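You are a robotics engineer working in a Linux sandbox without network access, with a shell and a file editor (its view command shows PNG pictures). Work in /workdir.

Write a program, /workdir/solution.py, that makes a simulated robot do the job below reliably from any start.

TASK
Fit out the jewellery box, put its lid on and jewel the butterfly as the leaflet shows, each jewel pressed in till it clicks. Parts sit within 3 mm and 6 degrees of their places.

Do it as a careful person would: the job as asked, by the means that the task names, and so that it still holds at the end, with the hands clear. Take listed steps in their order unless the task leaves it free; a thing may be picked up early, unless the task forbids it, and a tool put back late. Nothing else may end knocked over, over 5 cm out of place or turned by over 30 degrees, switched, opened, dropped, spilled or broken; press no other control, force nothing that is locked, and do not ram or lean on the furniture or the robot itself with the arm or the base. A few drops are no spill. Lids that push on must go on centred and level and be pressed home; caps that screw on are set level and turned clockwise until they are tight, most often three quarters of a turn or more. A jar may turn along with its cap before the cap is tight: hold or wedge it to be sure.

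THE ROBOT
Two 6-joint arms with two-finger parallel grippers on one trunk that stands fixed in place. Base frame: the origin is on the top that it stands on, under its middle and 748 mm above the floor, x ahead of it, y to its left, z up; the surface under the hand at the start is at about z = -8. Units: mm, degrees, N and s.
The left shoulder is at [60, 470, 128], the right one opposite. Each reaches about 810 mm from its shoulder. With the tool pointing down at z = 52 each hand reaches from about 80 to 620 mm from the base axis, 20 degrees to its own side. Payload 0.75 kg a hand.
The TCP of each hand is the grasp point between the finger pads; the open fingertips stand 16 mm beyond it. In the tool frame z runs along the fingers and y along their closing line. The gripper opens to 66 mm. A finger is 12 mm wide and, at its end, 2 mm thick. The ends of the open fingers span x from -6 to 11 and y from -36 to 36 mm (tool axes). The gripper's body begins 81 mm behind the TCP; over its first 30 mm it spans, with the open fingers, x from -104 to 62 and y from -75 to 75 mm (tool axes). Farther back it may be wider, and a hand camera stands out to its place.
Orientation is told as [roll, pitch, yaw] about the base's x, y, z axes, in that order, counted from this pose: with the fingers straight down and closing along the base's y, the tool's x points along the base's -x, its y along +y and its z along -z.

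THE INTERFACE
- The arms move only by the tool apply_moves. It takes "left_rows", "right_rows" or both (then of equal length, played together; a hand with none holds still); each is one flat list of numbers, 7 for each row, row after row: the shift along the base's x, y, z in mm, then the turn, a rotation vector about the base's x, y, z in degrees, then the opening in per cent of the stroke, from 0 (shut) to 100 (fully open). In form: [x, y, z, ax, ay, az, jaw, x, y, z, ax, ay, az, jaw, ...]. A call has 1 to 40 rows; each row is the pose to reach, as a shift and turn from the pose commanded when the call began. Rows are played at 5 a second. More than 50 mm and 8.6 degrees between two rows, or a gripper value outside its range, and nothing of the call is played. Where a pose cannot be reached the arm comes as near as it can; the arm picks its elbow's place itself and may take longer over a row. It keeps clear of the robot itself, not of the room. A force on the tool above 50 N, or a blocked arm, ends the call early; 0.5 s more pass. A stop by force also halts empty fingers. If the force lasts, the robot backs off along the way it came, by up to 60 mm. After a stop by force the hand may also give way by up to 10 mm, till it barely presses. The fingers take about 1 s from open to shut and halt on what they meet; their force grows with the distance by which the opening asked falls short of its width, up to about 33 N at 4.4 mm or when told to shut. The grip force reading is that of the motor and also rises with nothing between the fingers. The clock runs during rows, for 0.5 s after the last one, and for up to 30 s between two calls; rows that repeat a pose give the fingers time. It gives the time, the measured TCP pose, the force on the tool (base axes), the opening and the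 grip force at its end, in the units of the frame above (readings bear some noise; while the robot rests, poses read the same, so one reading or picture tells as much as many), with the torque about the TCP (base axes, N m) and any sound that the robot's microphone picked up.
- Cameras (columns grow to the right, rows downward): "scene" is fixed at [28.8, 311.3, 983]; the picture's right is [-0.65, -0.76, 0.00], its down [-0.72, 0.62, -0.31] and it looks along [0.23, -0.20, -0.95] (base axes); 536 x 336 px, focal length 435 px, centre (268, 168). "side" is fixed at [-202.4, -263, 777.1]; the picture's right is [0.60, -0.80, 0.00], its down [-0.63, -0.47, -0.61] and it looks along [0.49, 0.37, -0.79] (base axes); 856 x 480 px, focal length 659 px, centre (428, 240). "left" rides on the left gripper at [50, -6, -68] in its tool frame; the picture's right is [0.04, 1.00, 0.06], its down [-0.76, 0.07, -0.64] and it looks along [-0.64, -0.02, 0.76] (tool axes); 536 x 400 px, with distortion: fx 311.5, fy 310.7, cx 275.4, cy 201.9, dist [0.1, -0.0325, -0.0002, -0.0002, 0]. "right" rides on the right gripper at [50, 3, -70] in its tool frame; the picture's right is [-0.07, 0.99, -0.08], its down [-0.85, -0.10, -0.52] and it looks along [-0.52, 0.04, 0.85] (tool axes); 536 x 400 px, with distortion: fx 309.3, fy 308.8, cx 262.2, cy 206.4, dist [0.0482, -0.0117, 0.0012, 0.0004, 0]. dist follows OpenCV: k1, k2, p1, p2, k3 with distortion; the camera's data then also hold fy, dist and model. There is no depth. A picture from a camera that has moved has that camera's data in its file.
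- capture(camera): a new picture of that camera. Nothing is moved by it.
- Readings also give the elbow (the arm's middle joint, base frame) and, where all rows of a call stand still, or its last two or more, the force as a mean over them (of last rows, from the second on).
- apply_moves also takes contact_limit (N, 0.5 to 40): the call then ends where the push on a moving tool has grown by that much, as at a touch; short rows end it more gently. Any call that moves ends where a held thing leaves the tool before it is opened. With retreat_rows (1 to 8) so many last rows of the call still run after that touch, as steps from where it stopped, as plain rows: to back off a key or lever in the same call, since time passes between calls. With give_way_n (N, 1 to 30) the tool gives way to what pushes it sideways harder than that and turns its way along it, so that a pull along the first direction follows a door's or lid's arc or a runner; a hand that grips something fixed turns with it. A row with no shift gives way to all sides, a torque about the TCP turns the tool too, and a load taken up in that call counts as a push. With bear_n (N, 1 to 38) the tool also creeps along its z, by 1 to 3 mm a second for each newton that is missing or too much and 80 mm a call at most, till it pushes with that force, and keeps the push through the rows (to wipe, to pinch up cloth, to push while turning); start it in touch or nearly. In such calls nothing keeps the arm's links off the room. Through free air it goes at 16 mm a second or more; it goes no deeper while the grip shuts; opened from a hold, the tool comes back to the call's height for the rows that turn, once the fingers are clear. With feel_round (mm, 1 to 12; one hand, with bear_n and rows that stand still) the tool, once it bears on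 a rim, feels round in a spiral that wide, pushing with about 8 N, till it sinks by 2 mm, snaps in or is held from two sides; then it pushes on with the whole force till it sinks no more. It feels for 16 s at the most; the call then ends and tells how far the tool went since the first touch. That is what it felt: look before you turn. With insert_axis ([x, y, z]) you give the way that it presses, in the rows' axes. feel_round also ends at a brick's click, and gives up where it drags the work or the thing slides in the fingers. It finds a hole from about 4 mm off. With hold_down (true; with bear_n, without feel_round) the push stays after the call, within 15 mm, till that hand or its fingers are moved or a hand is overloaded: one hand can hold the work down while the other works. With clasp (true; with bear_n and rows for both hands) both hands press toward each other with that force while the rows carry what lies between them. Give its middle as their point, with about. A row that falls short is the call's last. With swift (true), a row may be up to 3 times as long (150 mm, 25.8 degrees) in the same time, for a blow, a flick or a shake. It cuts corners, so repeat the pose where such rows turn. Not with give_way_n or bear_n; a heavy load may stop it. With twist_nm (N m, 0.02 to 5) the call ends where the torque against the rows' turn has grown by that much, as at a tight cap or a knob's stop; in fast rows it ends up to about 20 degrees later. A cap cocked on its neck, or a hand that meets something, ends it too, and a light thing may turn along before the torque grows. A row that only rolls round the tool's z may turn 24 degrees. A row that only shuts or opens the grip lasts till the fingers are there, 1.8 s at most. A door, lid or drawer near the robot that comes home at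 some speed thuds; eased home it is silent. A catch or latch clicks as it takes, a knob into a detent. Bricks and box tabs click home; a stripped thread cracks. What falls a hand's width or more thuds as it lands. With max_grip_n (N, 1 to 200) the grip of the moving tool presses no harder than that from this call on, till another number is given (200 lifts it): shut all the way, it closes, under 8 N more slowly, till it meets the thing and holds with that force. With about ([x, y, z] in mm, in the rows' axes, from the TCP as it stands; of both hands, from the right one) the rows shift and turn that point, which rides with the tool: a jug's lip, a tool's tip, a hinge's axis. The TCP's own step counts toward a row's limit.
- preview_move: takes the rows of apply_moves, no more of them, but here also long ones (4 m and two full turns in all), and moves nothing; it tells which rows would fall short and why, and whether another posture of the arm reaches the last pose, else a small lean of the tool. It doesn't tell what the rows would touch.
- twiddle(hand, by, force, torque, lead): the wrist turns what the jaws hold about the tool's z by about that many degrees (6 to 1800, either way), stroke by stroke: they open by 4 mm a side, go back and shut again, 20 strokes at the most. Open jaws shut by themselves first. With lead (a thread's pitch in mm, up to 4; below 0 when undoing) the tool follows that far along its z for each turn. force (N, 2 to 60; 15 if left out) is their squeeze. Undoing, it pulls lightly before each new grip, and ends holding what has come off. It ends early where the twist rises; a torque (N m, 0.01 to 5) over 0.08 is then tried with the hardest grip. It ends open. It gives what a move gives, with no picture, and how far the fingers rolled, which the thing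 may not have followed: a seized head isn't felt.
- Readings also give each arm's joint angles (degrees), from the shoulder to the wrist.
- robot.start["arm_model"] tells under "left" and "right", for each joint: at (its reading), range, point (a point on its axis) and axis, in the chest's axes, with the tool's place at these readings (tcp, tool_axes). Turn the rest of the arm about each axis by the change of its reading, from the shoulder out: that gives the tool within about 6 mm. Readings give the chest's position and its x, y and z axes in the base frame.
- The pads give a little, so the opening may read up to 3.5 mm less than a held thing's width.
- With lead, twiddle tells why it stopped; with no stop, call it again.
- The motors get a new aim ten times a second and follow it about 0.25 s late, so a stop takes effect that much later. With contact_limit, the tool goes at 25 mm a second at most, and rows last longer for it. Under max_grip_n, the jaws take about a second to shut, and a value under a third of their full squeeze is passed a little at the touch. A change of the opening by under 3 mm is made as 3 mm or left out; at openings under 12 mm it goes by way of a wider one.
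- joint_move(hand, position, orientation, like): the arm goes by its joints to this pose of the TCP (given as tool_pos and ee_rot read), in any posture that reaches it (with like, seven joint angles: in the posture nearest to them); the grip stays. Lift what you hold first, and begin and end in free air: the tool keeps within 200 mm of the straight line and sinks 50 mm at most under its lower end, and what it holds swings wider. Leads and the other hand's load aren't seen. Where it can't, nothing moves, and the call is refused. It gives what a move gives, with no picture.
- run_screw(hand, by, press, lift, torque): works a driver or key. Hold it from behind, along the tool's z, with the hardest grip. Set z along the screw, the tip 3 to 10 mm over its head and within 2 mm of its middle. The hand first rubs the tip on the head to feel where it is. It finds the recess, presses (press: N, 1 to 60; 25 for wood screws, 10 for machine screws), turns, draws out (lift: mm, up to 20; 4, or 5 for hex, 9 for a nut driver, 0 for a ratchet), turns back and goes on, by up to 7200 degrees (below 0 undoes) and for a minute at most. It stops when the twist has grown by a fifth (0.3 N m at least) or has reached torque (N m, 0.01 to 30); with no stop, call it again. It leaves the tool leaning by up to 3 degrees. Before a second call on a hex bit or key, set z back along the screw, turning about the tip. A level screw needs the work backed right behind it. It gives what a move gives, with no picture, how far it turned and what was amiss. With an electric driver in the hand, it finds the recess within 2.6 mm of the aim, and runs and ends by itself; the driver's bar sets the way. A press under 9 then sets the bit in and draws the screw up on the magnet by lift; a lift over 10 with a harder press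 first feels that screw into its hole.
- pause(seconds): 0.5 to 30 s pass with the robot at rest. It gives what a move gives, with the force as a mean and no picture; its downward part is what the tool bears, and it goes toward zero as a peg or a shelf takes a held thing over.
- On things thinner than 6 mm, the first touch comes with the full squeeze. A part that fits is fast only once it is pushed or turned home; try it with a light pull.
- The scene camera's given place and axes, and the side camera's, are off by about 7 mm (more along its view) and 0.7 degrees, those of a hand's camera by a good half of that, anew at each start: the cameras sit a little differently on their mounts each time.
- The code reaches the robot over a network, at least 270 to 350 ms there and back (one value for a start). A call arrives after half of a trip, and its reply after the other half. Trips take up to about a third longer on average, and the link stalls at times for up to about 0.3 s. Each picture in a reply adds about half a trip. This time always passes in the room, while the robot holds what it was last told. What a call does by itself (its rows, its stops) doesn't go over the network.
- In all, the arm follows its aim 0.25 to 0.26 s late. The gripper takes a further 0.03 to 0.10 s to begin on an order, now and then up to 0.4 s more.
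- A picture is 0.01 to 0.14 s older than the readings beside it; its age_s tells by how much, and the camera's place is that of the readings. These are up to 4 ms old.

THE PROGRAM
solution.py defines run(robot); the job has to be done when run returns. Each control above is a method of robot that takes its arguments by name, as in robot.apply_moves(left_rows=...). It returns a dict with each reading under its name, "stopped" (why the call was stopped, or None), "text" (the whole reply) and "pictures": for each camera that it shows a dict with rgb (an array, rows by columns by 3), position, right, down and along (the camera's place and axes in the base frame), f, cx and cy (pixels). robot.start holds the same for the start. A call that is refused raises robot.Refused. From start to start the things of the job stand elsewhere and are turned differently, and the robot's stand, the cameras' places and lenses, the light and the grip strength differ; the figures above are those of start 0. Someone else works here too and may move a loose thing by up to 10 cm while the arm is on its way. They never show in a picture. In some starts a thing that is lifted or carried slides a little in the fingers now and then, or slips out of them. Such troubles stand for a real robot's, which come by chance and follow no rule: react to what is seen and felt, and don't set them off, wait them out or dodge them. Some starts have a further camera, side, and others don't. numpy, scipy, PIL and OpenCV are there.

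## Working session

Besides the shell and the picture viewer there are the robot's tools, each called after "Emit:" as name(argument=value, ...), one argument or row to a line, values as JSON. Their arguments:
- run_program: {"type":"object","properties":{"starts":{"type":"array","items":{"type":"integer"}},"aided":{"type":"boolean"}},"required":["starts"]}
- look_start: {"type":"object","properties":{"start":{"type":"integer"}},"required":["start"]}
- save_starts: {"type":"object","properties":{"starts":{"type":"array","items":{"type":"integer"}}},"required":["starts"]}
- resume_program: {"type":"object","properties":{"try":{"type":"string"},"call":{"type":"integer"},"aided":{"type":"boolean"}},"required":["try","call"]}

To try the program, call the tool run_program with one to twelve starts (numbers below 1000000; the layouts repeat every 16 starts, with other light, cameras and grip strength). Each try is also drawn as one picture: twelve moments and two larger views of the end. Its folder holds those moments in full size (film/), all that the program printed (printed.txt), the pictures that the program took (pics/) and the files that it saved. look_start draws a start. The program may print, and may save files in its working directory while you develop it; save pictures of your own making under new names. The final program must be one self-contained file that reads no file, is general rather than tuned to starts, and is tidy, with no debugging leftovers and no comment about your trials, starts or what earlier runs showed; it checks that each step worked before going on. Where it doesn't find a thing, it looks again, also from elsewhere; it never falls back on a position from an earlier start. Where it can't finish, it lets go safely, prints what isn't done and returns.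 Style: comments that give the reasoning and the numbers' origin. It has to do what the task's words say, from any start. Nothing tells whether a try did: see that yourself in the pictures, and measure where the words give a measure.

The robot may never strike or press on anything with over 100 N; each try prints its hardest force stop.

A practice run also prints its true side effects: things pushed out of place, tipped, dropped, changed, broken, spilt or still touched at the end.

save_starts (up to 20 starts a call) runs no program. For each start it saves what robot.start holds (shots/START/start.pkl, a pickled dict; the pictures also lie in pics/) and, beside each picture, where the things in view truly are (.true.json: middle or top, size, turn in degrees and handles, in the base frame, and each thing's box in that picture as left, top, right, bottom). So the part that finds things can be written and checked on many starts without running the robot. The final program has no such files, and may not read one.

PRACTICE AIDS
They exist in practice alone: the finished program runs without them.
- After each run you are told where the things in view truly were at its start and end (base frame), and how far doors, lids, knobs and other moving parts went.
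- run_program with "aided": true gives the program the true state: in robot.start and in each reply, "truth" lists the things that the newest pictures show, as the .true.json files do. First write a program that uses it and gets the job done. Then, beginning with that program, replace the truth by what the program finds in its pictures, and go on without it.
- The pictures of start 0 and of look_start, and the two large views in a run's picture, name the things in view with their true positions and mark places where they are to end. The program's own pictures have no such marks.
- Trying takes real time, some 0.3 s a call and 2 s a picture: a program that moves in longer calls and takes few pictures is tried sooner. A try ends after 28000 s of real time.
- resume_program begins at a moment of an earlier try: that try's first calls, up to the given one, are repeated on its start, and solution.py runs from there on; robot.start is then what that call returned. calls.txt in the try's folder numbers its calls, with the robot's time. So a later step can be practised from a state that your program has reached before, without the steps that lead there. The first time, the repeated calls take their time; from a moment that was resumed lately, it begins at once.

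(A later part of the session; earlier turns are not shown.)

View /workdir/v/a.png

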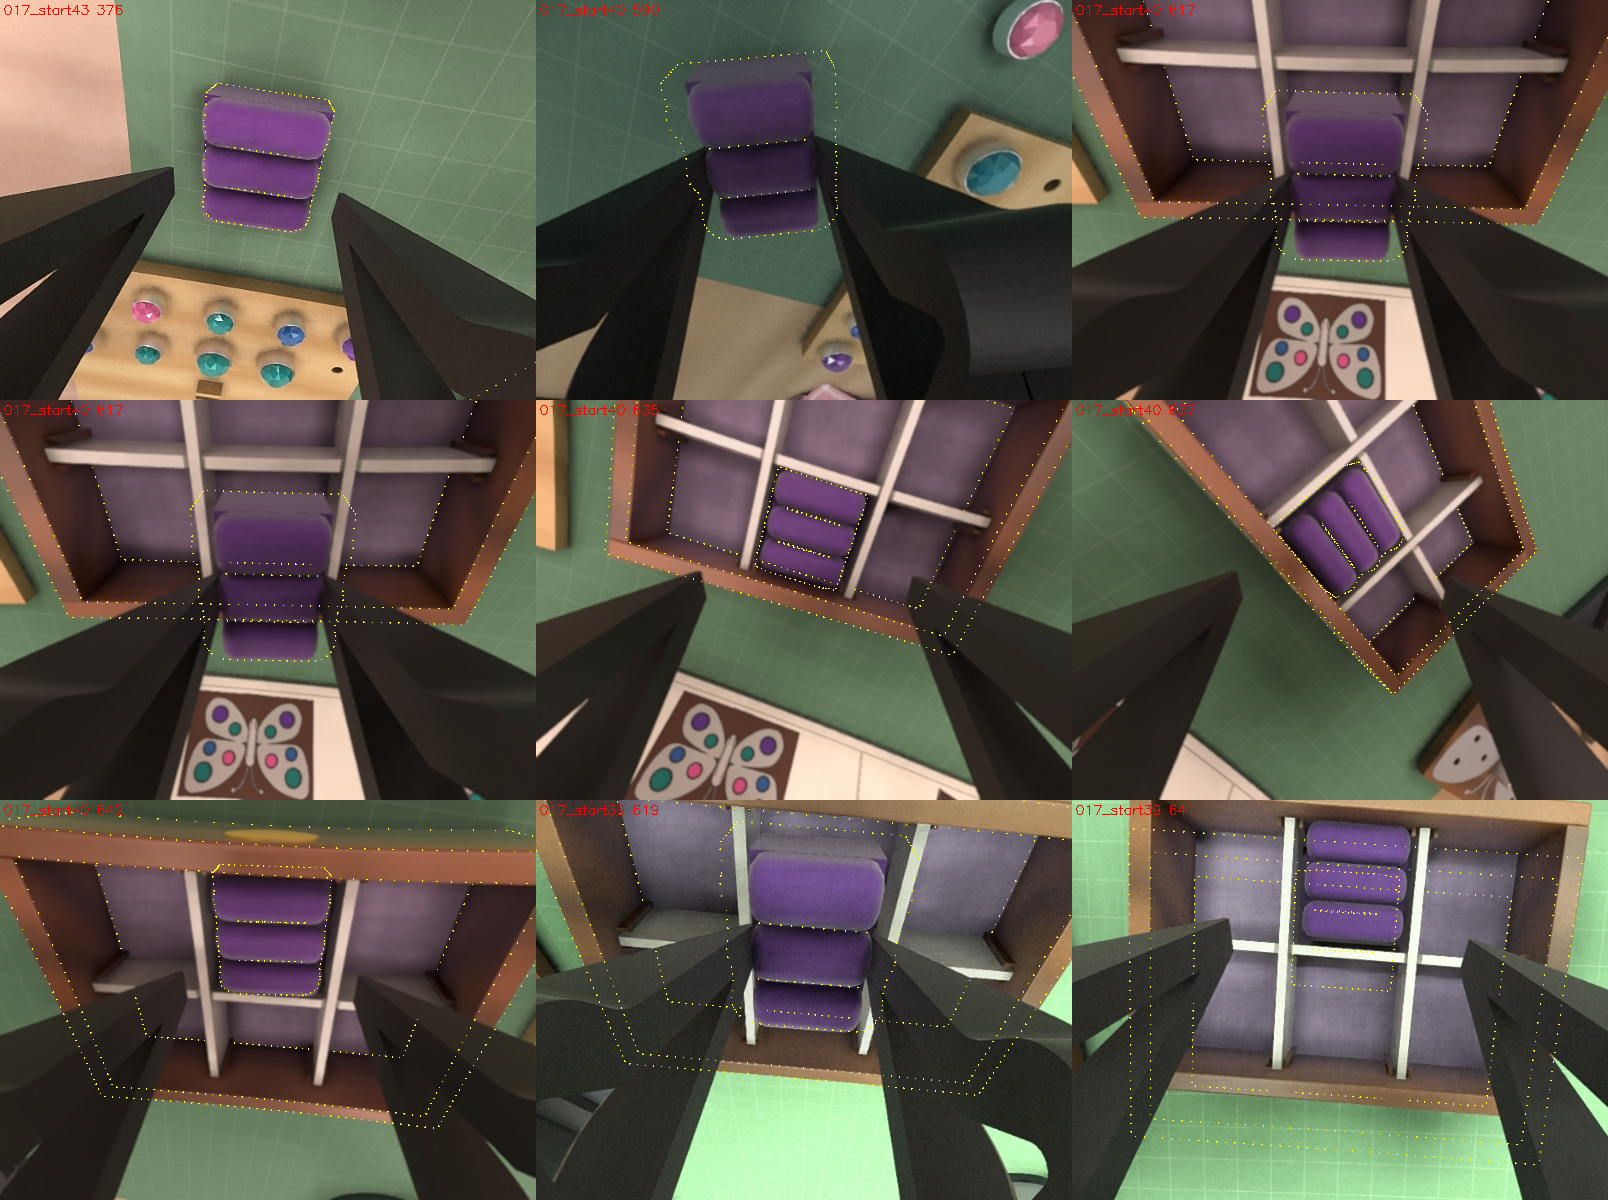

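```bash
cd /workdir && wc -l src/* && cat src/10_geometry* src/20_arm*
```

```text
  102 src/10_geometry.py
  242 src/20_arm.py
  325 src/30_view.py
  138 src/40_shapes.py
  273 src/45_things.py
  229 src/50_bench.py
  150 src/60_stock.py
   76 src/70_plan.py
  187 src/80_fit.py
 1722 total
import copy
import itertools
from collections import namedtuple
from functools import partial

import cv2
import numpy as np
from scipy.interpolate import CubicSpline
from scipy.linalg import block_diag
from scipy.optimize import least_squares
from scipy.spatial.transform import Rotation

# ---------------------------------------------------------------------------------------------
# Geometry. Lengths are in mm and angles in degrees; a pose is a 4 x 4 matrix.
# ---------------------------------------------------------------------------------------------

X, Y, Z = np.eye(3)


def unit(v):
    v = np.asarray(v, float)
    return v / np.maximum(np.linalg.norm(v, axis=-1, keepdims=True), 1e-9)


def norm(v):
    return np.linalg.norm(v, axis=-1)


def wrap(angle, period=360.0):
    return (angle + period / 2) % period - period / 2


def rot_y(angle):
    c, s = np.cos(np.radians(angle)), np.sin(np.radians(angle))
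    return np.array([[c, 0, s], [0, 1, 0], [-s, 0, c]])


def rot_z(angle):
    c, s = np.cos(np.radians(angle)), np.sin(np.radians(angle))
    return np.array([[c, -s, 0], [s, c, 0], [0, 0, 1]])


def rot(vector):
    return cv2.Rodrigues(np.radians(np.asarray(vector, float)))[0]


def rot_vector(R):
    return Rotation.from_matrix(R).as_rotvec(degrees=True)


def pose(position=(0, 0, 0), R=np.eye(3)):
    T = np.eye(4)
    T[:3, :3], T[:3, 3] = R, position
    return T


def inverse(T):
    return pose(-T[:3, :3].T @ T[:3, 3], T[:3, :3].T)


def apply(T, points):
    return np.asarray(points, float) @ T[:3, :3].T + T[:3, 3]


def shifted(T, shift):
    return pose(T[:3, 3] + shift, T[:3, :3])


def twist_pose(twist):
    """The pose for a shift and a rotation vector, six numbers."""
    return pose(twist[:3], rot(twist[3:]))


def pose_twist(T):
    return np.r_[T[:3, 3], rot_vector(T[:3, :3])]


def heading(vector):
    return np.degrees(np.arctan2(vector[1], vector[0]))


def angle_between(a, b):
    return np.degrees(np.arccos(np.clip(unit(a) @ unit(b), -1, 1)))


def grid(xs, ys, zs=(0,)):
    return np.array(list(itertools.product(xs, ys, zs)), float)


def ring(radius, count, z=0.0):
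    a = np.arange(count) * 2 * np.pi / count
    return np.c_[radius * np.cos(a), radius * np.sin(a), np.full(count, z)]



def tilt(T):
    return angle_between(T[:3, 2], Z)


def level(T):
    """The pose, set upright by the shortest turn."""
    return pose(T[:3, 3], rot(unit(np.cross(T[:3, 2] + 1e-6 * X, Z)) * tilt(T)) @ T[:3, :3])

# ---------------------------------------------------------------------------------------------
# The arms.
# ---------------------------------------------------------------------------------------------

class Trouble(Exception):
    """A step went wrong. Whoever catches this looks again and starts the step afresh."""


FINGERS_DOWN = np.diag([-1.0, 1.0, -1.0])
STROKE = 66.0
JOINTS = [0, 1, 3, 4, 5, 6]              # the third of the seven joint readings is a dummy
ELBOW_BEND = 11.23                       # the upper arm leans forward by this at zero (from arm_model)
# From stepping each joint to and fro: its stiffness in N m per degree, and how far friction holds it off its
# command when it bears no load. The arm sags as if this weight (N) hung on its fingertips.
STIFFNESS = np.array([1.5, 3.2, 3.8, 1.5, 1.5, 0.2])
PLAY = np.array([0.15, 0.1, 0.15, 0.15, 0.27, 0.15])
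WEIGHT = 7.0
TIP = np.array([2.0, 0.0, 16.0])         # between the very ends of the fingers (tool frame)
# The gripper's rails, the bracket on one side of them and the camera on the other.
HAND_POINTS = np.vstack([grid((-35, 35), (-75, -35, 0, 35, 75), (-70,)), grid((-104, -70), (-30, 30), (-81, -140)),
                         grid((40, 70), (-20, 20), (-55,))])


class Arm:
    """One arm: its kinematics, its errors, and moves that make up for its friction."""

    def __init__(self, robot, name):
        self.robot, self.name = robot, name
        model = robot.start["arm_model"][name]
        points = np.array(model["point"])
        self.side = np.sign(model["axis"][0][2])                 # the left arm is the mirror image
        self.shoulder = points[1] + robot.start["chest position"]
        self.upper, self.fore = norm(points[3] - points[1]), norm(points[5] - points[3])
        self.hand = norm(model["tcp"] - points[5])
        self.limits = np.array(model["range"])[JOINTS]
        self.errors = np.zeros(18)       # zero errors of the joints, twist of the shoulder, twist of the hand
        self.learnt = np.zeros((2, 6))   # further lag of each joint going up and going down
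        self.opening = STROKE
        self.load = self.grasp = self.hold = None    # the part in the fingers, and its pose in the tool's frame
        self.clicks = 0
        self.read(robot.start)
        self.aim, self.aim_known = self.command(self.q, 0), False
        self.mount = inverse(self.chain(self.q)[0]) @ View(robot.start["pictures"][name]).pose

    def chain(self, q):
        """The tool's pose as the motors tell it, with a point on each joint's axis and that axis."""
        waist = rot_z(self.side * q[0])
        elbow = self.shoulder + (waist @ rot_y(q[1] + ELBOW_BEND))[:, 2] * self.upper
        fore = waist @ rot_y(q[1] + q[2]) @ rot_z(self.side * q[3])
        wrist = elbow + fore[:, 2] * self.fore
        tool = fore @ rot_y(q[4]) @ rot_z(self.side * q[5])
        axes = [self.side * Z, waist[:, 1], waist[:, 1], self.side * fore[:, 2], fore[:, 1], self.side * tool[:, 2]]
        return pose(wrist + tool[:, 2] * self.hand, tool), [self.shoulder] * 2 + [elbow] + [wrist] * 3, axes

    def unchain(self, T, least_bend=0.0):
        """The joints for such a pose, elbow up and wrist bent down. Out of reach, it comes as near as it can."""
        wrist = T[:3, 3] - T[:3, 2] * self.hand - self.shoulder
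        cosine = np.clip((wrist @ wrist - self.upper ** 2 - self.fore ** 2) / (2 * self.upper * self.fore), -1, 1)
        bend = max(np.arccos(cosine), np.radians(least_bend))
        lean = np.arctan2(norm(wrist[:2]), wrist[2]) - np.arctan2(self.fore * np.sin(bend),
                                                                 self.upper + self.fore * cosine)
        M = (rot_z(heading(wrist)) @ rot_y(np.degrees(lean + bend))).T @ T[:3, :3]
        return np.array([self.side * heading(wrist), np.degrees(lean) - ELBOW_BEND, np.degrees(bend) + ELBOW_BEND,
                         self.side * heading(M[:, 2]), angle_between(M[:, 2], Z),
                         self.side * heading((-M[2, 0], M[2, 1]))])

    def tool(self, q=None, errors=None):
        """Where the fingers truly are at these joint readings."""
        errors = self.errors if errors is None else errors
        T = shifted(self.chain((self.q if q is None else q) + errors[:6])[0], -self.shoulder)
        return shifted(twist_pose(errors[6:12]) @ T @ twist_pose(errors[12:]), self.shoulder)

    def joints_for(self, T):
        zeros, base, hand = self.errors.reshape(3, 6)
        T = inverse(twist_pose(base)) @ shifted(T, -self.shoulder) @ inverse(twist_pose(hand))
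        return self.unchain(shifted(T, self.shoulder), least_bend=12) - zeros

    def margin(self, T):
        """By how many degrees this pose is clear of the joints' limits; below zero it is out of reach."""
        q = self.joints_for(T)
        own_base = (norm((T[:3, 3] - self.shoulder)[:2]) - 170) / 3
        # A nearly straight elbow or wrist makes small moves of the tool into large ones of the joints.
        return min((q - self.limits[:, 0]).min() - 2, (self.limits[:, 1] - q).min() - 2,
                   q[2] - ELBOW_BEND - 22, q[4] - 20, own_base)

    def read(self, reply):
        turn = Rotation.from_euler("xyz", reply[self.name + "_ee_rot"], degrees=True).as_matrix()
        self.q = self.unchain(pose(reply[self.name + "_tool_pos"], turn @ FINGERS_DOWN))
        self.gap = reply[self.name + "_finger_gap"]
        self.push = reply[self.name + "_wrist_force"][2]
        self.reply = reply

    def lowest(self, T):
        """The height of the lowest point of the hand, and of what it holds, at this pose."""
        held = [apply(self.hold, self.load.hull)] if self.load else []
        return apply(T, np.vstack([TIP, HAND_POINTS] + held))[:, 2].min()

    def rehome(self, T):
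        """Go to a pose in free air by an absolute command, so that the commanded pose is known."""
        self.aim = self.command(self.joints_for(T), 0)
        T = self.chain(self.aim)[0]
        turn = Rotation.from_matrix(T[:3, :3] @ FINGERS_DOWN).as_euler("xyz", degrees=True)
        self.read(self.robot.joint_move(hand=self.name, position=T[:3, 3].tolist(), orientation=turn.tolist(),
                                        like=np.insert(self.aim, 2, 0).tolist()))
        self.aim_known = True

    def play(self, aims, **options):
        """Command these joint angles one after the other, a row each (more where a step is too long)."""
        steps, last = [], self.aim
        for aim in aims:
            twist = pose_twist(inverse(self.chain(last)[0]) @ self.chain(aim)[0])
            count = int(max(norm(twist[:3]) / 46, norm(twist[3:]) / 8.2)) + 1
            steps += list(np.linspace(last, aim, count + 1)[1:])
            last = aim
        for first in range(0, len(steps), 40):
            start, rows = self.chain(self.aim)[0], []
            for aim in steps[first:first + 40]:
                T = self.chain(aim)[0]
                rows += [*(T - start)[:3, 3], *rot_vector(T[:3, :3] @ start[:3, :3].T), 100 * self.opening / STROKE]
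            reply = self.robot.apply_moves(**{self.name + "_rows": [float(v) for v in rows]}, **options)
            self.read(reply)
            self.aim = aim
            self.clicks += sum("snap" in line or "click" in line
                               for line in reply["text"].splitlines() if "heard" in line)
            if reply["stopped"] or "out of reach" in reply["text"]:
                self.aim, self.aim_known = self.q, False
                raise Trouble(f"the {self.name} arm fell short: {reply['stopped'] or 'out of reach'}")

    def command(self, q, way):
        """What to command for the joints to come to these angles, each going its way (+1, -1, or 0 if unknown)."""
        sag = self.yielding(-WEIGHT * Z, q)
        return q - sag + way * (PLAY + 0.6 * np.abs(sag)) - np.abs(way) * np.where(way > 0, *self.learnt)

    def follow(self, path, learn=True):
        """Lead the joints along a path. In free air, what each then falls short by is made up for next time."""
        anchor, way, aims = self.q, np.zeros(6), [self.aim]
        for q in path:
            going = (np.abs(q - anchor) > 0.1) | ((q - anchor) * way > 0)
            way, anchor = np.where(going, np.sign(q - anchor), way), np.where(going, q, anchor)
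            aims.append(np.where(going, self.command(q, way), aims[-1]))
        self.play(aims[1:] + aims[-1:])
        if learn:
            self.learnt += 0.35 * np.clip(self.q - path[-1], -0.4, 0.4) * [way > 0, way < 0]
            self.learnt = self.learnt.clip(-0.6, 0.6)

    def swing(self, *poses):
        """A long move through free air, slowing toward its end: on straight lines, turning as the joints can."""
        path = [self.q]
        for T in poses:
            first, last = path[-1], self.joints_for(T)
            start, end = self.tool(first), self.tool(last)
            count = round(max(norm((end - start)[:3, 3]) / 38, norm(last - first) / 9) + 0.45)
            for share in np.arange(1, count + 1) / count:
                q = first + (last - first) * share
                straight = pose((start + (end - start) * share)[:3, 3], self.tool(q)[:3, :3])
                straight[2, 3] += (1 - share) * self.lowest(start) + share * self.lowest(end) - self.lowest(straight)
                path.append(self.joints_for(straight) if self.margin(straight) > 0 else q)
        if len(path) > 1:
            self.follow(path[1:-1] + [0.25 * path[-2] + 0.75 * path[-1], path[-1]])

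    def glide(self, T, step=12.0, learn=True):
        """A straight move of up to so many mm a row. It ends slowly, since the joints overshoot a quick stop."""
        start = self.tool()
        twist = pose_twist(inverse(start) @ T)
        length, left = max(norm(twist[:3]), 2 * norm(twist[3:]), 0.1), [0.0]
        while left[-1] < length:
            left.append(left[-1] + min(step, 1.4 + 0.3 * left[-1]))
        self.follow([self.joints_for(start @ twist_pose(twist * (1 - rest / length))) for rest in left[-2::-1]], learn)

    def settle(self, T, within=0.7):
        """Get onto a pose. Tiny steps only make the joints stick and slip, so each try is a new, steady run-up."""
        goal = self.joints_for(T)
        for _ in range(6):
            miss = apply(T, TIP) - apply(self.tool(), TIP)
            twisted = abs(pose_twist(inverse(self.tool()) @ T)[5]) > 0.7 * within
            if norm(miss * (1, 1, 0.4)) < within and not twisted:
                return
            aside = abs(np.cross(unit(T[:3, 3] - self.shoulder), miss)[2]) > 0.6 * within
            run_up = self.joints_for(shifted(T, Z * 7)) - goal + np.array([0.8, 0, 0, -1.4, 0, 0]) * aside
            run_up[5] += 1.4 * (aside or twisted)
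            self.follow([goal + run_up * share for share in (0.6, 1, 1, 0.8, 0.6, 0.4, 0.2, 0)])

    def over(self, T):
        """How high the tool is over a pose."""
        return self.tool()[2, 3] - T[2, 3]

    def lower(self, T, least=-4.0):
        """Go down toward a pose till something bears the tool. A step of 3.5 mm then pushes with about 12 N."""
        height = np.inf
        while least < self.over(T) < height - 0.8:
            height = self.over(T)
            self.glide(shifted(T, Z * max(height - 3.5, least - 1)), 2, learn=False)

    def bear(self, force):
        """Push straight down with about this force (N), by leading each joint by as much as it gives under it."""
        aim = self.command(self.q, 0) + self.yielding(-Z * force, self.q)
        self.play([(self.aim + aim) / 2, aim, aim])

    def jaws(self, opening, **options):
        self.opening = min(opening, STROKE)
        self.play([self.aim] * 2, **options)

    def yielding(self, force, q):
        """How far the joints give way to a force on the fingertips."""
        T, points, axes = self.chain(q + self.errors[:6])
        return np.cross(axes, apply(T, TIP) - points) @ force / 1000 / STIFFNESS

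    def look(self):
        view = View(self.robot.capture(camera=self.name)["pictures"][self.name])
        view.arm, view.q, view.gap = self, self.q, self.gap
        self.register(view)
        if self.load:
            self.load.pose = self.tool() @ self.hold
        return view

    def register(self, view):
        """Give a picture of this hand its true pose, and blank the fingers out."""
        view.pose = self.tool(view.q) @ self.mount
        view.free[:] = 1
        # Behind the outline a finger swells into its carriage, which fills the picture's corner.
        outline = np.vstack([(24, 90, -38), (22, 40, -38), FINGER, (-32, 8, -64), (-32, 150, -64)]) + Y * view.gap / 2
        for points in (outline, outline * MIRROR_Y):
            chain = line_edges(points, spacing=1.0, closed=True)[0]
            pixels = view.pixels(apply(inverse(self.mount), chain)).round().astype(np.int32)
            cv2.fillPoly(view.free, [pixels], 0)
            cv2.polylines(view.free, [pixels], True, 0, 5)

    def fit_mount(self, views):
        """Find the camera's true place on the hand from the fingers' outline; it errs most along its view."""
        targets = [(view, lambda eye, gap=view.gap: finger_edges(gap),
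                    lambda twist: inverse(self.mount @ twist_pose(twist))) for view in views]
        for view in views:
            view.free[:] = 1
        spread = np.diag([3, 3, 6, 0.3, 0.3, 0.3]) ** 2
        best = max((fit_edges(targets, spread, (32, 16, 8, 4, 2), np.r_[start, 0, 0, 0])
                    for start in grid((-3, 3), (0,), (-10, 0, 10))), key=lambda fit: fit.found)
        if best.share < 0.6:
            raise Trouble(f"the {self.name} camera does not see its fingers")
        self.mount = self.mount @ twist_pose(best.values)
        for view in views:
            self.register(view)
```

```bash
cd /workdir && cat src/30_view* src/40_shapes*
```

```text
# ---------------------------------------------------------------------------------------------
# Pictures, and fitting the edges of a known shape to them.
# ---------------------------------------------------------------------------------------------

# Kinds of edge, and the mix of red, green and blue that shows each.
ANY, BRIGHTER, REDDER, PINK, PURPLE, BLUE, TEAL = range(7)
CONTRASTS = np.array([[0, 0, 0], [0.33, 0.33, 0.33], [0.9, -0.7, 0],
                      [0.89, -1.34, 0.45], [0.5, -1.37, 0.87], [-0.64, -0.13, 0.77], [-1, 1, 0]], np.float32)
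# The stones' hues as the cameras see them: log(red / green) + i log(blue / green).
HUES = {PINK: 0.52 + 0.26j, PURPLE: 0.35 + 0.6j, BLUE: -0.29 + 0.35j, TEAL: -0.75 + 0.02j}


class View:
    """A picture with its lens, and the best guess of where the camera was."""

    def __init__(self, picture):
        self.rgb = np.asarray(picture["rgb"], np.float32)
        self.focal = np.array([picture["f"], picture.get("fy", picture["f"])])
        # The given centre counts from the picture's corner, OpenCV from the first pixel's middle.
        self.centre = np.array([picture["cx"], picture["cy"]]) - 0.5
        self.dist = np.array(picture.get("dist", np.zeros(5)), float)
        axes = np.array([picture["right"], picture["down"], picture["along"]]).T
        self.pose = pose(picture["position"], Rotation.from_matrix(axes).as_matrix())
        self.free = np.ones(self.rgb.shape[:2], np.uint8)      # 0 where the hand hides the room

    def pixels(self, points):
        """Where points of the camera's frame appear; those far out of sight land off the picture."""
        depth = np.maximum(points[..., 2], 1.0)
        x, y = points[..., 0] / depth, points[..., 1] / depth
        k1, k2, p1, p2 = self.dist[:4]
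        r2 = np.minimum(x * x + y * y, 2.0)
        bend = 1 + k1 * r2 + k2 * r2 * r2 + 2 * np.clip(p1 * y + p2 * x, -0.05, 0.05)
        return np.stack([x * bend + p2 * r2, y * bend + p1 * r2], -1) * self.focal + self.centre

    def trace(self, T, points, directions):
        """The pixels of edge points of a shape at this pose in the camera's frame, and the normals to their left."""
        pixels = self.pixels(apply(T, points))
        return pixels, unit(self.pixels(apply(T, points + 0.1 * directions)) - pixels)[:, ::-1] * [1, -1]

    def project(self, points):
        return self.pixels(apply(inverse(self.pose), points))

    def shows(self, pixels):
        return sample(self.free, pixels, cv2.INTER_NEAREST) > 0

    def without(self, things):
        """The same view with these things blanked out."""
        view = copy.copy(self)
        view.free = self.free.copy()
        for thing in things:
            outline = cv2.convexHull(self.project(apply(thing.pose, thing.hull)).clip(-9999, 9999).astype(np.int32))
            cv2.fillConvexPoly(view.free, outline, 0)
            cv2.polylines(view.free, [outline], True, 0, 3)
        return view


def sample(image, pixels, how=cv2.INTER_LINEAR):
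    """The image's values at an array of pixel positions; 0 outside it."""
    where = np.asarray(pixels, np.float32)
    shape = where.shape[:-1] + image.shape[2:]
    if where.size == 0:
        return np.zeros(shape, image.dtype)
    where = np.clip(where, -99, 9999).reshape(len(where) if where.ndim > 2 else 1, -1, 2)
    return cv2.remap(image, where, None, how).reshape(shape)


def tint(rgb, colour):
    """From 0 to 1, how well pixels have a jewel's colour; for ANY, the grey of its metal."""
    light = np.log(rgb + 20)
    hue = light[..., 0] - light[..., 1] + 1j * (light[..., 2] - light[..., 1])
    if colour == ANY:
        return np.clip(1.2 - np.abs(hue - 0.02 - 0.05j) / 0.22, 0, 1)
    return np.clip((hue / HUES[colour]).real - 1.3 * np.abs((hue / HUES[colour]).imag), 0, 1)


def clear_step(rgb, kind):
    """How large a step has to be to count as clear: dark wood shows only faint ones, and hues go by ratios."""
    return np.where(kind >= PINK, (rgb + 20) / 8, np.sqrt(rgb.mean(-1, keepdims=True) + 20))


def slopes(rgb, seen, kind, blur):
    """A map of the steps: vectors of a length up to 1, across each. Where it may go either way, angles count twice."""
    rgb = cv2.GaussianBlur(rgb, (0, 0), 0.8)
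    slope = cv2.Sobel(rgb, -1, 1, 0, scale=0.25) + 1j * cv2.Sobel(rgb, -1, 0, 1, scale=0.25)
    slope /= clear_step(rgb, kind)
    slope = (slope ** 2).mean(2) if kind == ANY else slope @ CONTRASTS[kind]
    slope *= cv2.erode(seen.astype(np.uint8), np.ones((7, 7))) / (np.abs(slope) + 0.7)
    return cv2.GaussianBlur(np.dstack([slope.real, slope.imag]).astype(np.float32), (0, 0), blur)


def wanted_slopes(normals, signs):
    """What that map has to show at edges with these normals."""
    way = normals @ [1, 1j]
    way = np.where(signs == ANY, way ** 2, way * np.sign(signs))
    return np.c_[way.real, way.imag].astype(np.float32)


def edge_candidates(view, pixels, normals, signs, reach):
    """The steps in colour along each normal: (offsets in pixels, strengths from 0 to 1).

    A sign tells what has to rise along the normal (or, with a minus, to fall).
    """
    offsets = np.arange(-reach - 1.5, reach + 1.6, 0.5)
    line = pixels[:, None] + offsets[:, None] * normals[:, None]
    beside = normals[:, None, ::-1] * [1, -1]
    profile = sum(sample(view.rgb, line + k * beside, cv2.INTER_CUBIC) for k in (-1, 0, 1)) / 3
    step = profile[:, 3:] - profile[:, :-3]
    step /= clear_step(cv2.blur(profile, (15, 1))[:, 1:-2].clip(0), np.abs(signs)[:, None, None])
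    size = np.einsum("nkc,nc->nk", step, CONTRASTS[np.abs(signs)] * np.sign(signs)[:, None])
    size = np.where(signs[:, None] == ANY, norm(step) / np.sqrt(3), size)
    seen = view.shows(line)
    before, here, after = size[:, :-2], size[:, 1:-1], size[:, 2:]
    peak = (here > before) & (here >= after) & (here > 0.25) & seen[:, :-5] & seen[:, 5:]
    fine = 0.25 * (before - after) / np.minimum(before - 2 * here + after, -1e-6)
    strength = np.where(peak, here ** 2 / (here ** 2 + 1.0), 0)
    best = np.argsort(-strength, axis=1)[:, :5]
    return (np.take_along_axis(offsets[2:-3] + 0.25 + fine * peak, best, 1),
            np.take_along_axis(strength, best, 1))


class Fit:
    """What fit_edges found: the values, and the number and the share of edges seen."""

    def __init__(self, values, found, sought):
        self.values, self.found = values, found
        self.share = found / max(sought, 1)


def fit_edges(targets, covariance, reaches, start=None):
    """Adjust some values till the edges of shapes fall on steps in the pictures.

    A target is (view, edges, place): place(values) is the shape's pose in the camera's frame, and
    edges(eye) gives the points, directions and signs of the edges that an eye at that point of the
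    shape's frame sees. The values are expected near zero, with that covariance. Every point is drawn
    to all steps near it, softly; the reach (pixels) and the softness shrink from round to round.
    """
    prior = np.linalg.inv(covariance)
    count = len(prior)
    values = np.zeros(count) if start is None else np.array(start, float)
    for reach in reaches:
        rows, offsets, strengths = [], [], []
        for view, edges, place in targets:
            T = place(values)
            points, directions, signs = edges(inverse(T)[:3, 3])
            pixels, normals = view.trace(T, points, directions)
            keep = view.shows(pixels - 2 * normals) & view.shows(pixels + 2 * normals)
            if keep.sum() < 3:
                continue
            points, pixels, normals = points[keep], pixels[keep], normals[keep]
            moves = [view.pixels(apply(place(values + 0.01 * e), points)) - pixels for e in np.eye(count)]
            rows.append(np.einsum("kni,ni->nk", np.array(moves), normals) / 0.01)
            offset, strength = edge_candidates(view, pixels, normals, signs[keep], reach)
            offsets.append(offset)
            strengths.append(strength)
        if not rows:
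            return Fit(values, 0, 0)
        rows, offsets, strengths = np.vstack(rows), np.vstack(offsets), np.vstack(strengths)
        change = np.zeros(count)
        for softness in np.geomspace(reach / 2, reach / 4, 8):
            miss = offsets - (rows @ change)[:, None]
            pull = strengths * np.exp(-0.5 * (miss / softness) ** 2)
            pull /= pull.sum(1, keepdims=True) + 0.3
            # Neighbouring points err together, so each counts as if it were a pixel or more off.
            pull /= max(softness, 1.0) ** 2
            information = rows.T @ (rows * pull.sum(1, keepdims=True))
            change = np.linalg.solve(information + prior, rows.T @ (pull * offsets).sum(1) - prior @ values)
        values = values + change
    hits = (np.abs(offsets - (rows @ change)[:, None]) < 1.0) & (strengths > 0.1)
    return Fit(values, hits.any(1).sum(), len(rows))


def line_edges(corners, sign=ANY, spacing=4.0, closed=False):
    """Edge points along a chain of corners. The sign tells what is more on the left of the way, as it is seen."""
    corners = np.array(corners, float)
    sides = np.diff(np.vstack([corners, corners[:closed]]), axis=0)
    ends = np.round(np.cumsum(norm(sides)) / spacing).astype(int)
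    counts = np.diff(ends, prepend=0)
    side = np.repeat(np.arange(len(sides)), counts)
    shares = 1 - (ends[side] - np.arange(len(side)) - 0.5) / counts[side]
    return corners[side] + sides[side] * shares[:, None], unit(sides)[side], np.full(len(side), sign)


def rectangle_edges(half_x, half_y, z, sign=ANY, spacing=4.0):
    corners = [(half_x, half_y, z), (-half_x, half_y, z), (-half_x, -half_y, z), (half_x, -half_y, z)]
    return line_edges(corners, sign, spacing, closed=True)


def circle_edges(centre, radius, count, sign=ANY):
    spokes = ring(1, count)
    return np.asarray(centre) + radius * spokes, np.cross(Z, spokes), np.full(count, sign)


def join(*edges):
    return tuple(np.concatenate(part) for part in zip(*edges))


def select(edges, keep):
    return tuple(part[keep] for part in edges)


def unhidden(edges, eye, blocks):
    """Those edge points that no block (lowest corner, highest corner) hides from the eye."""
    points = edges[0]
    ray = eye - points + 1e-9
    keep = np.ones(len(points), bool)
    for low, high in blocks:
        a, b = (np.add(low, 0.1) - points) / ray, (np.add(high, -0.1) - points) / ray
        keep &= np.minimum(a, b).max(1).clip(0) > np.maximum(a, b).min(1)
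    return select(edges, keep)


class Outline:
    """The outline of a convex body, given by points on it, as an eye sees it."""

    def __init__(self, points, eye):
        right = unit(np.cross(Z + 1e-4 * X, eye))
        self.eye, self.axes = eye, np.c_[right, np.cross(unit(eye), right), -unit(eye)]
        self.corners = points[cv2.convexHull(self.flat(points).astype(np.float32), returnPoints=False)[:, 0]]

    def flat(self, points):
        seen = (points - self.eye) @ self.axes
        return seen[:, :2] / seen[:, 2:] * norm(self.eye)

    def edges(self, sign, spacing):
        return line_edges(self.corners, sign, spacing, closed=True)

    def covers(self, edges):
        corners = self.flat(self.corners)
        inward = unit(np.roll(corners, -1, 0) - corners)[:, ::-1] * [-1, 1]
        return (self.flat(edges[0]) @ inward.T - (corners * inward).sum(1) > -0.01).all(1)


def level_grid(middle, cell, count):
    steps = (np.arange(count) - (count - 1) / 2) * cell
    return np.stack(np.broadcast_arrays(steps[:, None], steps, 0), -1) + middle


def top_down(view, places):
    """The picture as it lies on a grid of places, and which of them are seen."""
    pixels = view.project(places)
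    return sample(view.rgb, pixels), view.shows(pixels)


def spots(flat, places, colour, largest):
    """(strength, place) of the lone spots of a colour, up to a width, that top-down pictures agree on."""
    def disc(width):
        return cv2.getStructuringElement(cv2.MORPH_ELLIPSE, (int(width / cell) | 1,) * 2)

    cell, total = places[1, 0, 0] - places[0, 0, 0], 0
    for rgb, seen in flat:
        # Closing fills in glints and grooves, the small opening wipes out lines, the large one is the background.
        tinted = cv2.morphologyEx(np.float32(tint(rgb, colour) * seen), cv2.MORPH_CLOSE, disc(6))
        behind = cv2.dilate(cv2.erode(np.where(seen, tinted, 1), disc(largest)) * seen, disc(largest))
        total = total + (cv2.morphologyEx(tinted, cv2.MORPH_OPEN, disc(10 if colour == ANY else 2)) - behind).clip(0)
    mean = cv2.GaussianBlur(np.float32(total / (sum(seen for _, seen in flat) + 0.5)), (0, 0), largest / 8 / cell)
    peaks = np.argwhere((mean == cv2.dilate(mean, disc(0.8 * largest))) & (mean > 0.06))
    around = sample(mean, peaks[:, None, ::-1] + ring(0.62 * largest / cell, 24)[:, :2])
    return [(mean[i, j] - np.sort(rim)[-2], places[i, j]) for (i, j), rim in zip(peaks, around)]


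def scan(views, edges, middle, radius, yaws, cell, count=3):
    """The best few level poses of a shape around a point, by how well its level edges meet steps.

    Gives (score, pose) pairs. The shape's origin stays at the point's height.
    """
    points, directions, signs = select(edges, np.abs(edges[1][:, 2]) < 0.01)
    half, rim = int(radius / cell), int(norm(points[:, :2]).max() / cell) + 2
    size, width = 2 * (half + rim) + 1, 2 * half + 1
    fields = {}
    for z, kind in set(zip(points[:, 2], np.abs(signs))):
        flat = [top_down(view, level_grid(middle + Z * z, cell / 2, 2 * size)) for view in views]
        field = sum(slopes(rgb, seen, kind, 1.2) for rgb, seen in flat) / (sum(seen for _, seen in flat) + 1)[..., None]
        fields[z, kind] = cv2.split(cv2.resize(field.astype(np.float32), (size, size), interpolation=cv2.INTER_AREA))
    scores = np.zeros((len(yaws), width, width), np.float32)
    for score, yaw in zip(scores, yaws):
        corners = (points @ rot_z(yaw).T / cell).round().astype(int) + rim
        wanted = wanted_slopes((directions @ rot_z(yaw + 90).T)[:, [1, 0]], signs)
        for (i, j, _), z, sign, weights in zip(corners, points[:, 2], signs, wanted):
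            for weight, field in zip(weights, fields[z, abs(sign)]):
                score += weight * field[i:i + width, j:j + width]
    scores /= len(points)
    found = []
    for _ in range(count):
        k, i, j = np.unravel_index(scores.argmax(), scores.shape)
        found.append((scores[k, i, j], pose(np.add(middle, ((i - half) * cell, (j - half) * cell, 0)), rot_z(yaws[k]))))
        scores[max(k - 3, 0):k + 4, max(i - 3, 0):i + 4, max(j - 3, 0):j + 4] = -1
    return found


def match(views, edges, turns, places, blur):
    """For a small shape that may lie any way up: each turn at its best place, the best first."""
    middle, scores = places.mean(0), np.zeros((len(turns), len(places)))
    for view in views:
        fields, shifts = {}, (view.project(places) - view.project(middle))[:, None]
        for score, R in zip(scores, turns):
            T = inverse(view.pose) @ pose(middle, R)
            points, directions, signs = edges(inverse(T)[:3, 3])
            pixels, normals = view.trace(T, points, directions)
            wanted = wanted_slopes(normals, signs)
            for kind in set(np.abs(signs)):
                if kind not in fields:
                    fields[kind] = slopes(view.rgb, view.free, kind, blur * view.focal[0] / norm(T[:3, 3]))
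                these = np.abs(signs) == kind
                score += np.einsum("pek,ek->p", sample(fields[kind], pixels[these] + shifts), wanted[these])
            score -= 0.1 * view.shows(pixels).sum()            # or else the turn with the most edges wins
    return [pose(places[scores[k].argmax()], turns[k]) for k in np.argsort(-scores.max(1))]


def fit_pose(views, edges, T, spread, reaches, starts=((0, 0, 0),), axes=np.eye(3)):
    """Refine a shape's pose. Spread: how far it may be off along and about these axes of its own frame.

    The arm bends a little with its posture, so the pictures before the last may each be off by a millimetre.
    """
    def place(k, values):
        slip = values[6 + 2 * k:][:2] if k < len(views) - 1 else (0, 0)
        return shifted(seen[k] @ twist_pose(values[:6]), (*slip, 0))

    seen = [inverse(view.pose) @ T for view in views]
    targets = [(view, edges, partial(place, k)) for k, view in enumerate(views)]
    spread = block_diag(block_diag(axes, axes) * spread, 0.5 * np.eye(2 * len(views) - 2))
    fit = max((fit_edges(targets, spread @ spread.T, reaches, np.r_[start, np.zeros(len(spread) - len(start))])
               for start in starts), key=lambda fit: fit.found)
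    fit.pose = T @ twist_pose(fit.values[:6])
    return fit

# ---------------------------------------------------------------------------------------------
# The kit. Its sizes are measured from rectified hand-camera pictures of the parts.
# ---------------------------------------------------------------------------------------------

# Box: origin under its middle, x along it, the clasp toward -y. Pairs of ribs form 5 mm slots.
BOX_X, BOX_Y, BOX_TOP, WALL, FLOOR, SLOT_X = 90.0, 65.0, 50.0, 9.0, 9.0, 28.7
INNER_X, INNER_Y = BOX_X - WALL, BOX_Y - WALL
BOX_BLOCKS = [((-BOX_X, -BOX_Y, 0), (BOX_X, -INNER_Y, BOX_TOP)), ((-BOX_X, INNER_Y, 0), (BOX_X, BOX_Y, BOX_TOP)),
              ((-BOX_X, -BOX_Y, 0), (-INNER_X, BOX_Y, BOX_TOP)), ((INNER_X, -BOX_Y, 0), (BOX_X, BOX_Y, BOX_TOP)),
              ((-BOX_X, -BOX_Y, 0), (BOX_X, BOX_Y, FLOOR))]

# Lid: origin in the middle of the wings' face, the head toward +y. The body is its handle.
LID_HOLES = np.array([(side * x, y, 0) for x, y in ((30, 20), (26, -16), (58, 10), (62, 38), (50, -34))
                      for side in (1, -1)], float)
HOLE_RADIUS = 3.55
LID_FACE, LID_ON_BOX = 16.5, 60.5        # the face's height when the lid lies on the table, and on the box
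HANDLE_BLOCK = ((-9, -36, 0), (9, 30, 23))
# A right wing: a point inside it, and the outline's distance from there at every 10 degrees.
WINGS = [((46, 26), [36.7, 38.3, 40.7, 44.0, 47.2, 45.6, 40.0, 35.3, 31.9, 29.5, 27.7, 26.5,
                     25.8, 25.5, 25.9, 26.9, 28.4, 30.4, 33.0, 36.0, 38.2, 41.5, 40.6, 35.8,
                     31.2, 28.9, 27.8, 27.6, 28.4, 30.1, 32.8, 35.0, 36.0, 35.7, 35.5, 35.9]),
         ((39, -27), [31.9, 30.7, 29.7, 28.1, 26.5, 24.8, 23.6, 23.1, 23.1, 23.7, 25.0, 27.2,
                      31.7, 36.1, 37.7, 33.4, 30.8, 29.4, 26.7, 24.5, 22.7, 21.7, 21.1, 21.2,
                      21.7, 22.9, 24.5, 26.5, 29.0, 31.6, 34.6, 36.4, 36.4, 35.9, 35.1, 33.6])]

# Board on which the parts come: origin under its middle; it has loose holes for the jewels' pegs.
BOARD_X, BOARD_Y, BOARD_TOP = 102.0, 92.0, 11.0
BOARD_HOLES = grid((-84, -42, 0, 42, 84), (-72, -30), (BOARD_TOP,))

# Outline of the +y finger as its camera sees it (tool frame, jaws shut): back, tip, inner edge.
FINGER = np.array([(17.8, 25.5, -37.8), (7.0, 1.5, 16.1), (6.9, 0.1, 16.1), (-2.9, 0, 15.85), (-24.7, 6.1, -44.1)])
MIRROR_X, MIRROR_Y = np.array([-1, 1, 1]), np.array([1, -1, 1])


def with_mirror_image(edges, mirror):
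    return join(edges, (edges[0] * mirror, -edges[1] * mirror, edges[2]))


def finger_edges(gap):
    return with_mirror_image(line_edges(FINGER + Y * gap / 2, -BRIGHTER, 1.5), MIRROR_Y)


def box_edges(eye):
    # The box's edges are rounded off, so they show a little inside its true size. The rim is seen against the
    # box's own darker side where that shows, else against the mat.
    points, directions, _ = rectangle_edges(BOX_X - 0.15, BOX_Y - 0.15, BOX_TOP)
    outward = np.cross(directions, Z)
    side_shows = ((eye - points) * outward).sum(1) > 0
    edges = [(points - 0.4 * outward * side_shows[:, None], directions, np.where(side_shows, BRIGHTER, REDDER)),
             rectangle_edges(INNER_X + 0.2, INNER_Y + 0.2, BOX_TOP),
             rectangle_edges(INNER_X + 0.2, INNER_Y + 0.2, FLOOR + 1.3, BRIGHTER),
             rectangle_edges(BOX_X - 0.4, BOX_Y - 0.4, 1.8, REDDER, 8)]
    edges += [line_edges([corner, corner + Z * BOX_TOP])
              for corner in grid((-1, 1), (-1, 1)) * (BOX_X - 0.4, BOX_Y - 0.4, 0)]
    return unhidden(join(*edges), eye, [(np.add(low, 0.6), np.add(high, -0.6)) for low, high in BOX_BLOCKS])


def wing_edges():
    edges = []
    for middle, radii in WINGS:
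        outline = CubicSpline(np.arange(37) * 10, radii + radii[:1], bc_type="periodic")
        points = ring(1, 72) * outline(np.arange(72) * 5)[:, None] + (*middle, 0)
        directions = unit(np.roll(points, -1, 0) - np.roll(points, 1, 0))
        # Close to the body the wings run into each other and have no outline.
        keep = (points[:, 0] > 13) & ((np.abs(points[:, 1]) > 5) | (points[:, 0] > 44))
        edges.append(select((points, directions, np.full(72, BRIGHTER)), keep))
    return with_mirror_image(join(*edges), MIRROR_X)


BUTTERFLY = join(wing_edges(), *[circle_edges(hole, HOLE_RADIUS, 12, -BRIGHTER) for hole in LID_HOLES])


def lid_edges(eye):
    return unhidden(BUTTERFLY, eye, [HANDLE_BLOCK])


def board_edges(eye):
    return join(rectangle_edges(BOARD_X, BOARD_Y, BOARD_TOP),
                *[circle_edges(hole, HOLE_RADIUS, 12, -BRIGHTER) for hole in BOARD_HOLES])


# The loose parts have their origins in their middles.
DIVIDER_HALF, DIVIDER_TOP = 2.0, 14.0
PAD_HALVES = np.array([22.5, 25.0, 15.5])
PAD_BLOCK = grid((-22.5, 22.5), (-25, 25), (-15.5, 4.5))
BALL = np.vstack([ring(np.cos(a), 16, np.sin(a)) for a in np.radians([0, 22, 45, 68, 90])])
PAD_ROLLS = [np.vstack([BALL * 8.1 + (x, y, 7.4) for x in (-14.4, 14.4)]) for y in (-16.7, 0, 16.7)]
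# A jewel's origin is in the middle of its metal bezel; the peg is under that and the coloured crown on top.
BEZEL, PEG_RADIUS, PEG_END = 4.5, 3.0, 10.5
SMALL, LARGE = 9.0, 12.0


def divider_edges(half):
    """The light top face of a divider; that of the long one is parted by its notches."""
    ends = [-half, half] if half < 70 else [-half, -SLOT_X - 3, -SLOT_X + 3, SLOT_X - 3, SLOT_X + 3, half]
    edges = []
    for a, b in np.reshape(ends, (-1, 2)):
        corners = np.array([(a, -1, 1), (b, -1, 1), (b, 1, 1), (a, 1, 1), (a, -1, 1)]) * (1, DIVIDER_HALF, DIVIDER_TOP)
        # Only the short ends tell where it is along its length, so their points lie closer.
        edges += [line_edges(corners[k:k + 2], BRIGHTER, 0.7 if k % 2 else 4) for k in range(4)]
    return join(*edges)


def pad_edges(eye):
    bodies = [Outline(points, eye) for points in [PAD_BLOCK] + PAD_ROLLS]
    edges = []
    for body in bodies:
        rim = body.edges(PURPLE, 2.5)
        others = [other for other in bodies if other is not body]
        inner = np.any([other.covers(rim) for other in others], 0)
        edges.append(select(rim, ~inner))
        if body is not bodies[0] and eye[2] > 0.3 * norm(eye):
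            # A roll stands out light against the groove beside it, unless a nearer roll is in the way.
            grooves = (np.abs(rim[0][:, :2]) < (15, 18)).all(1)
            for other in others[1:]:
                if norm(other.corners.mean(0) - eye) < norm(body.corners.mean(0) - eye):
                    grooves &= ~other.covers(rim)
            edges.append(select(body.edges(BRIGHTER, 2.5), grooves))
    return join(*edges)


def jewel_edges(radius, colour, eye):
    stone, foot = radius - 1.1, 0.96 * radius
    crown = Outline(np.vstack([ring(stone, 32, BEZEL), ring(0.8 * stone, 16, BEZEL + 0.32 * radius),
                               ring(0.42 * stone, 8, BEZEL + 0.44 * radius)]), eye)
    bezel = Outline(np.vstack([ring(radius, 32, BEZEL), ring(foot, 32, -BEZEL)]), eye)
    peg = Outline(np.vstack([ring(PEG_RADIUS, 16, -BEZEL), ring(PEG_RADIUS, 16, 1.4 - PEG_END),
                             ring(PEG_RADIUS - 1, 8, 0.4 - PEG_END)]), eye)
    top, middle, bottom = crown.edges(colour, 1.2), bezel.edges(ANY, 2.2), peg.edges(ANY, 1.8)
    if eye[2] > BEZEL:
        # Close to the bright rim, the bezel's own faint outline would be taken for it.
        by_rim = Outline(ring(radius + 1.5, 16, BEZEL), eye).covers(middle)
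        return join(top, select(middle, ~by_rim), select(bottom, ~bezel.covers(bottom)))
    girdle = circle_edges(Z * BEZEL, radius, 48, colour)
    back = line_edges(ring(foot, 32, -BEZEL)[::-1], ANY, 1.4, closed=True)
    return join(select(top, ~bezel.covers(top)), select(girdle, crown.covers(girdle) & (girdle[0] @ (eye * [1, 1, 0]) > 0)),
                select(middle, np.abs(middle[0][:, 2]) < BEZEL - 0.1), select(back, ~peg.covers(back)), bottom)
```

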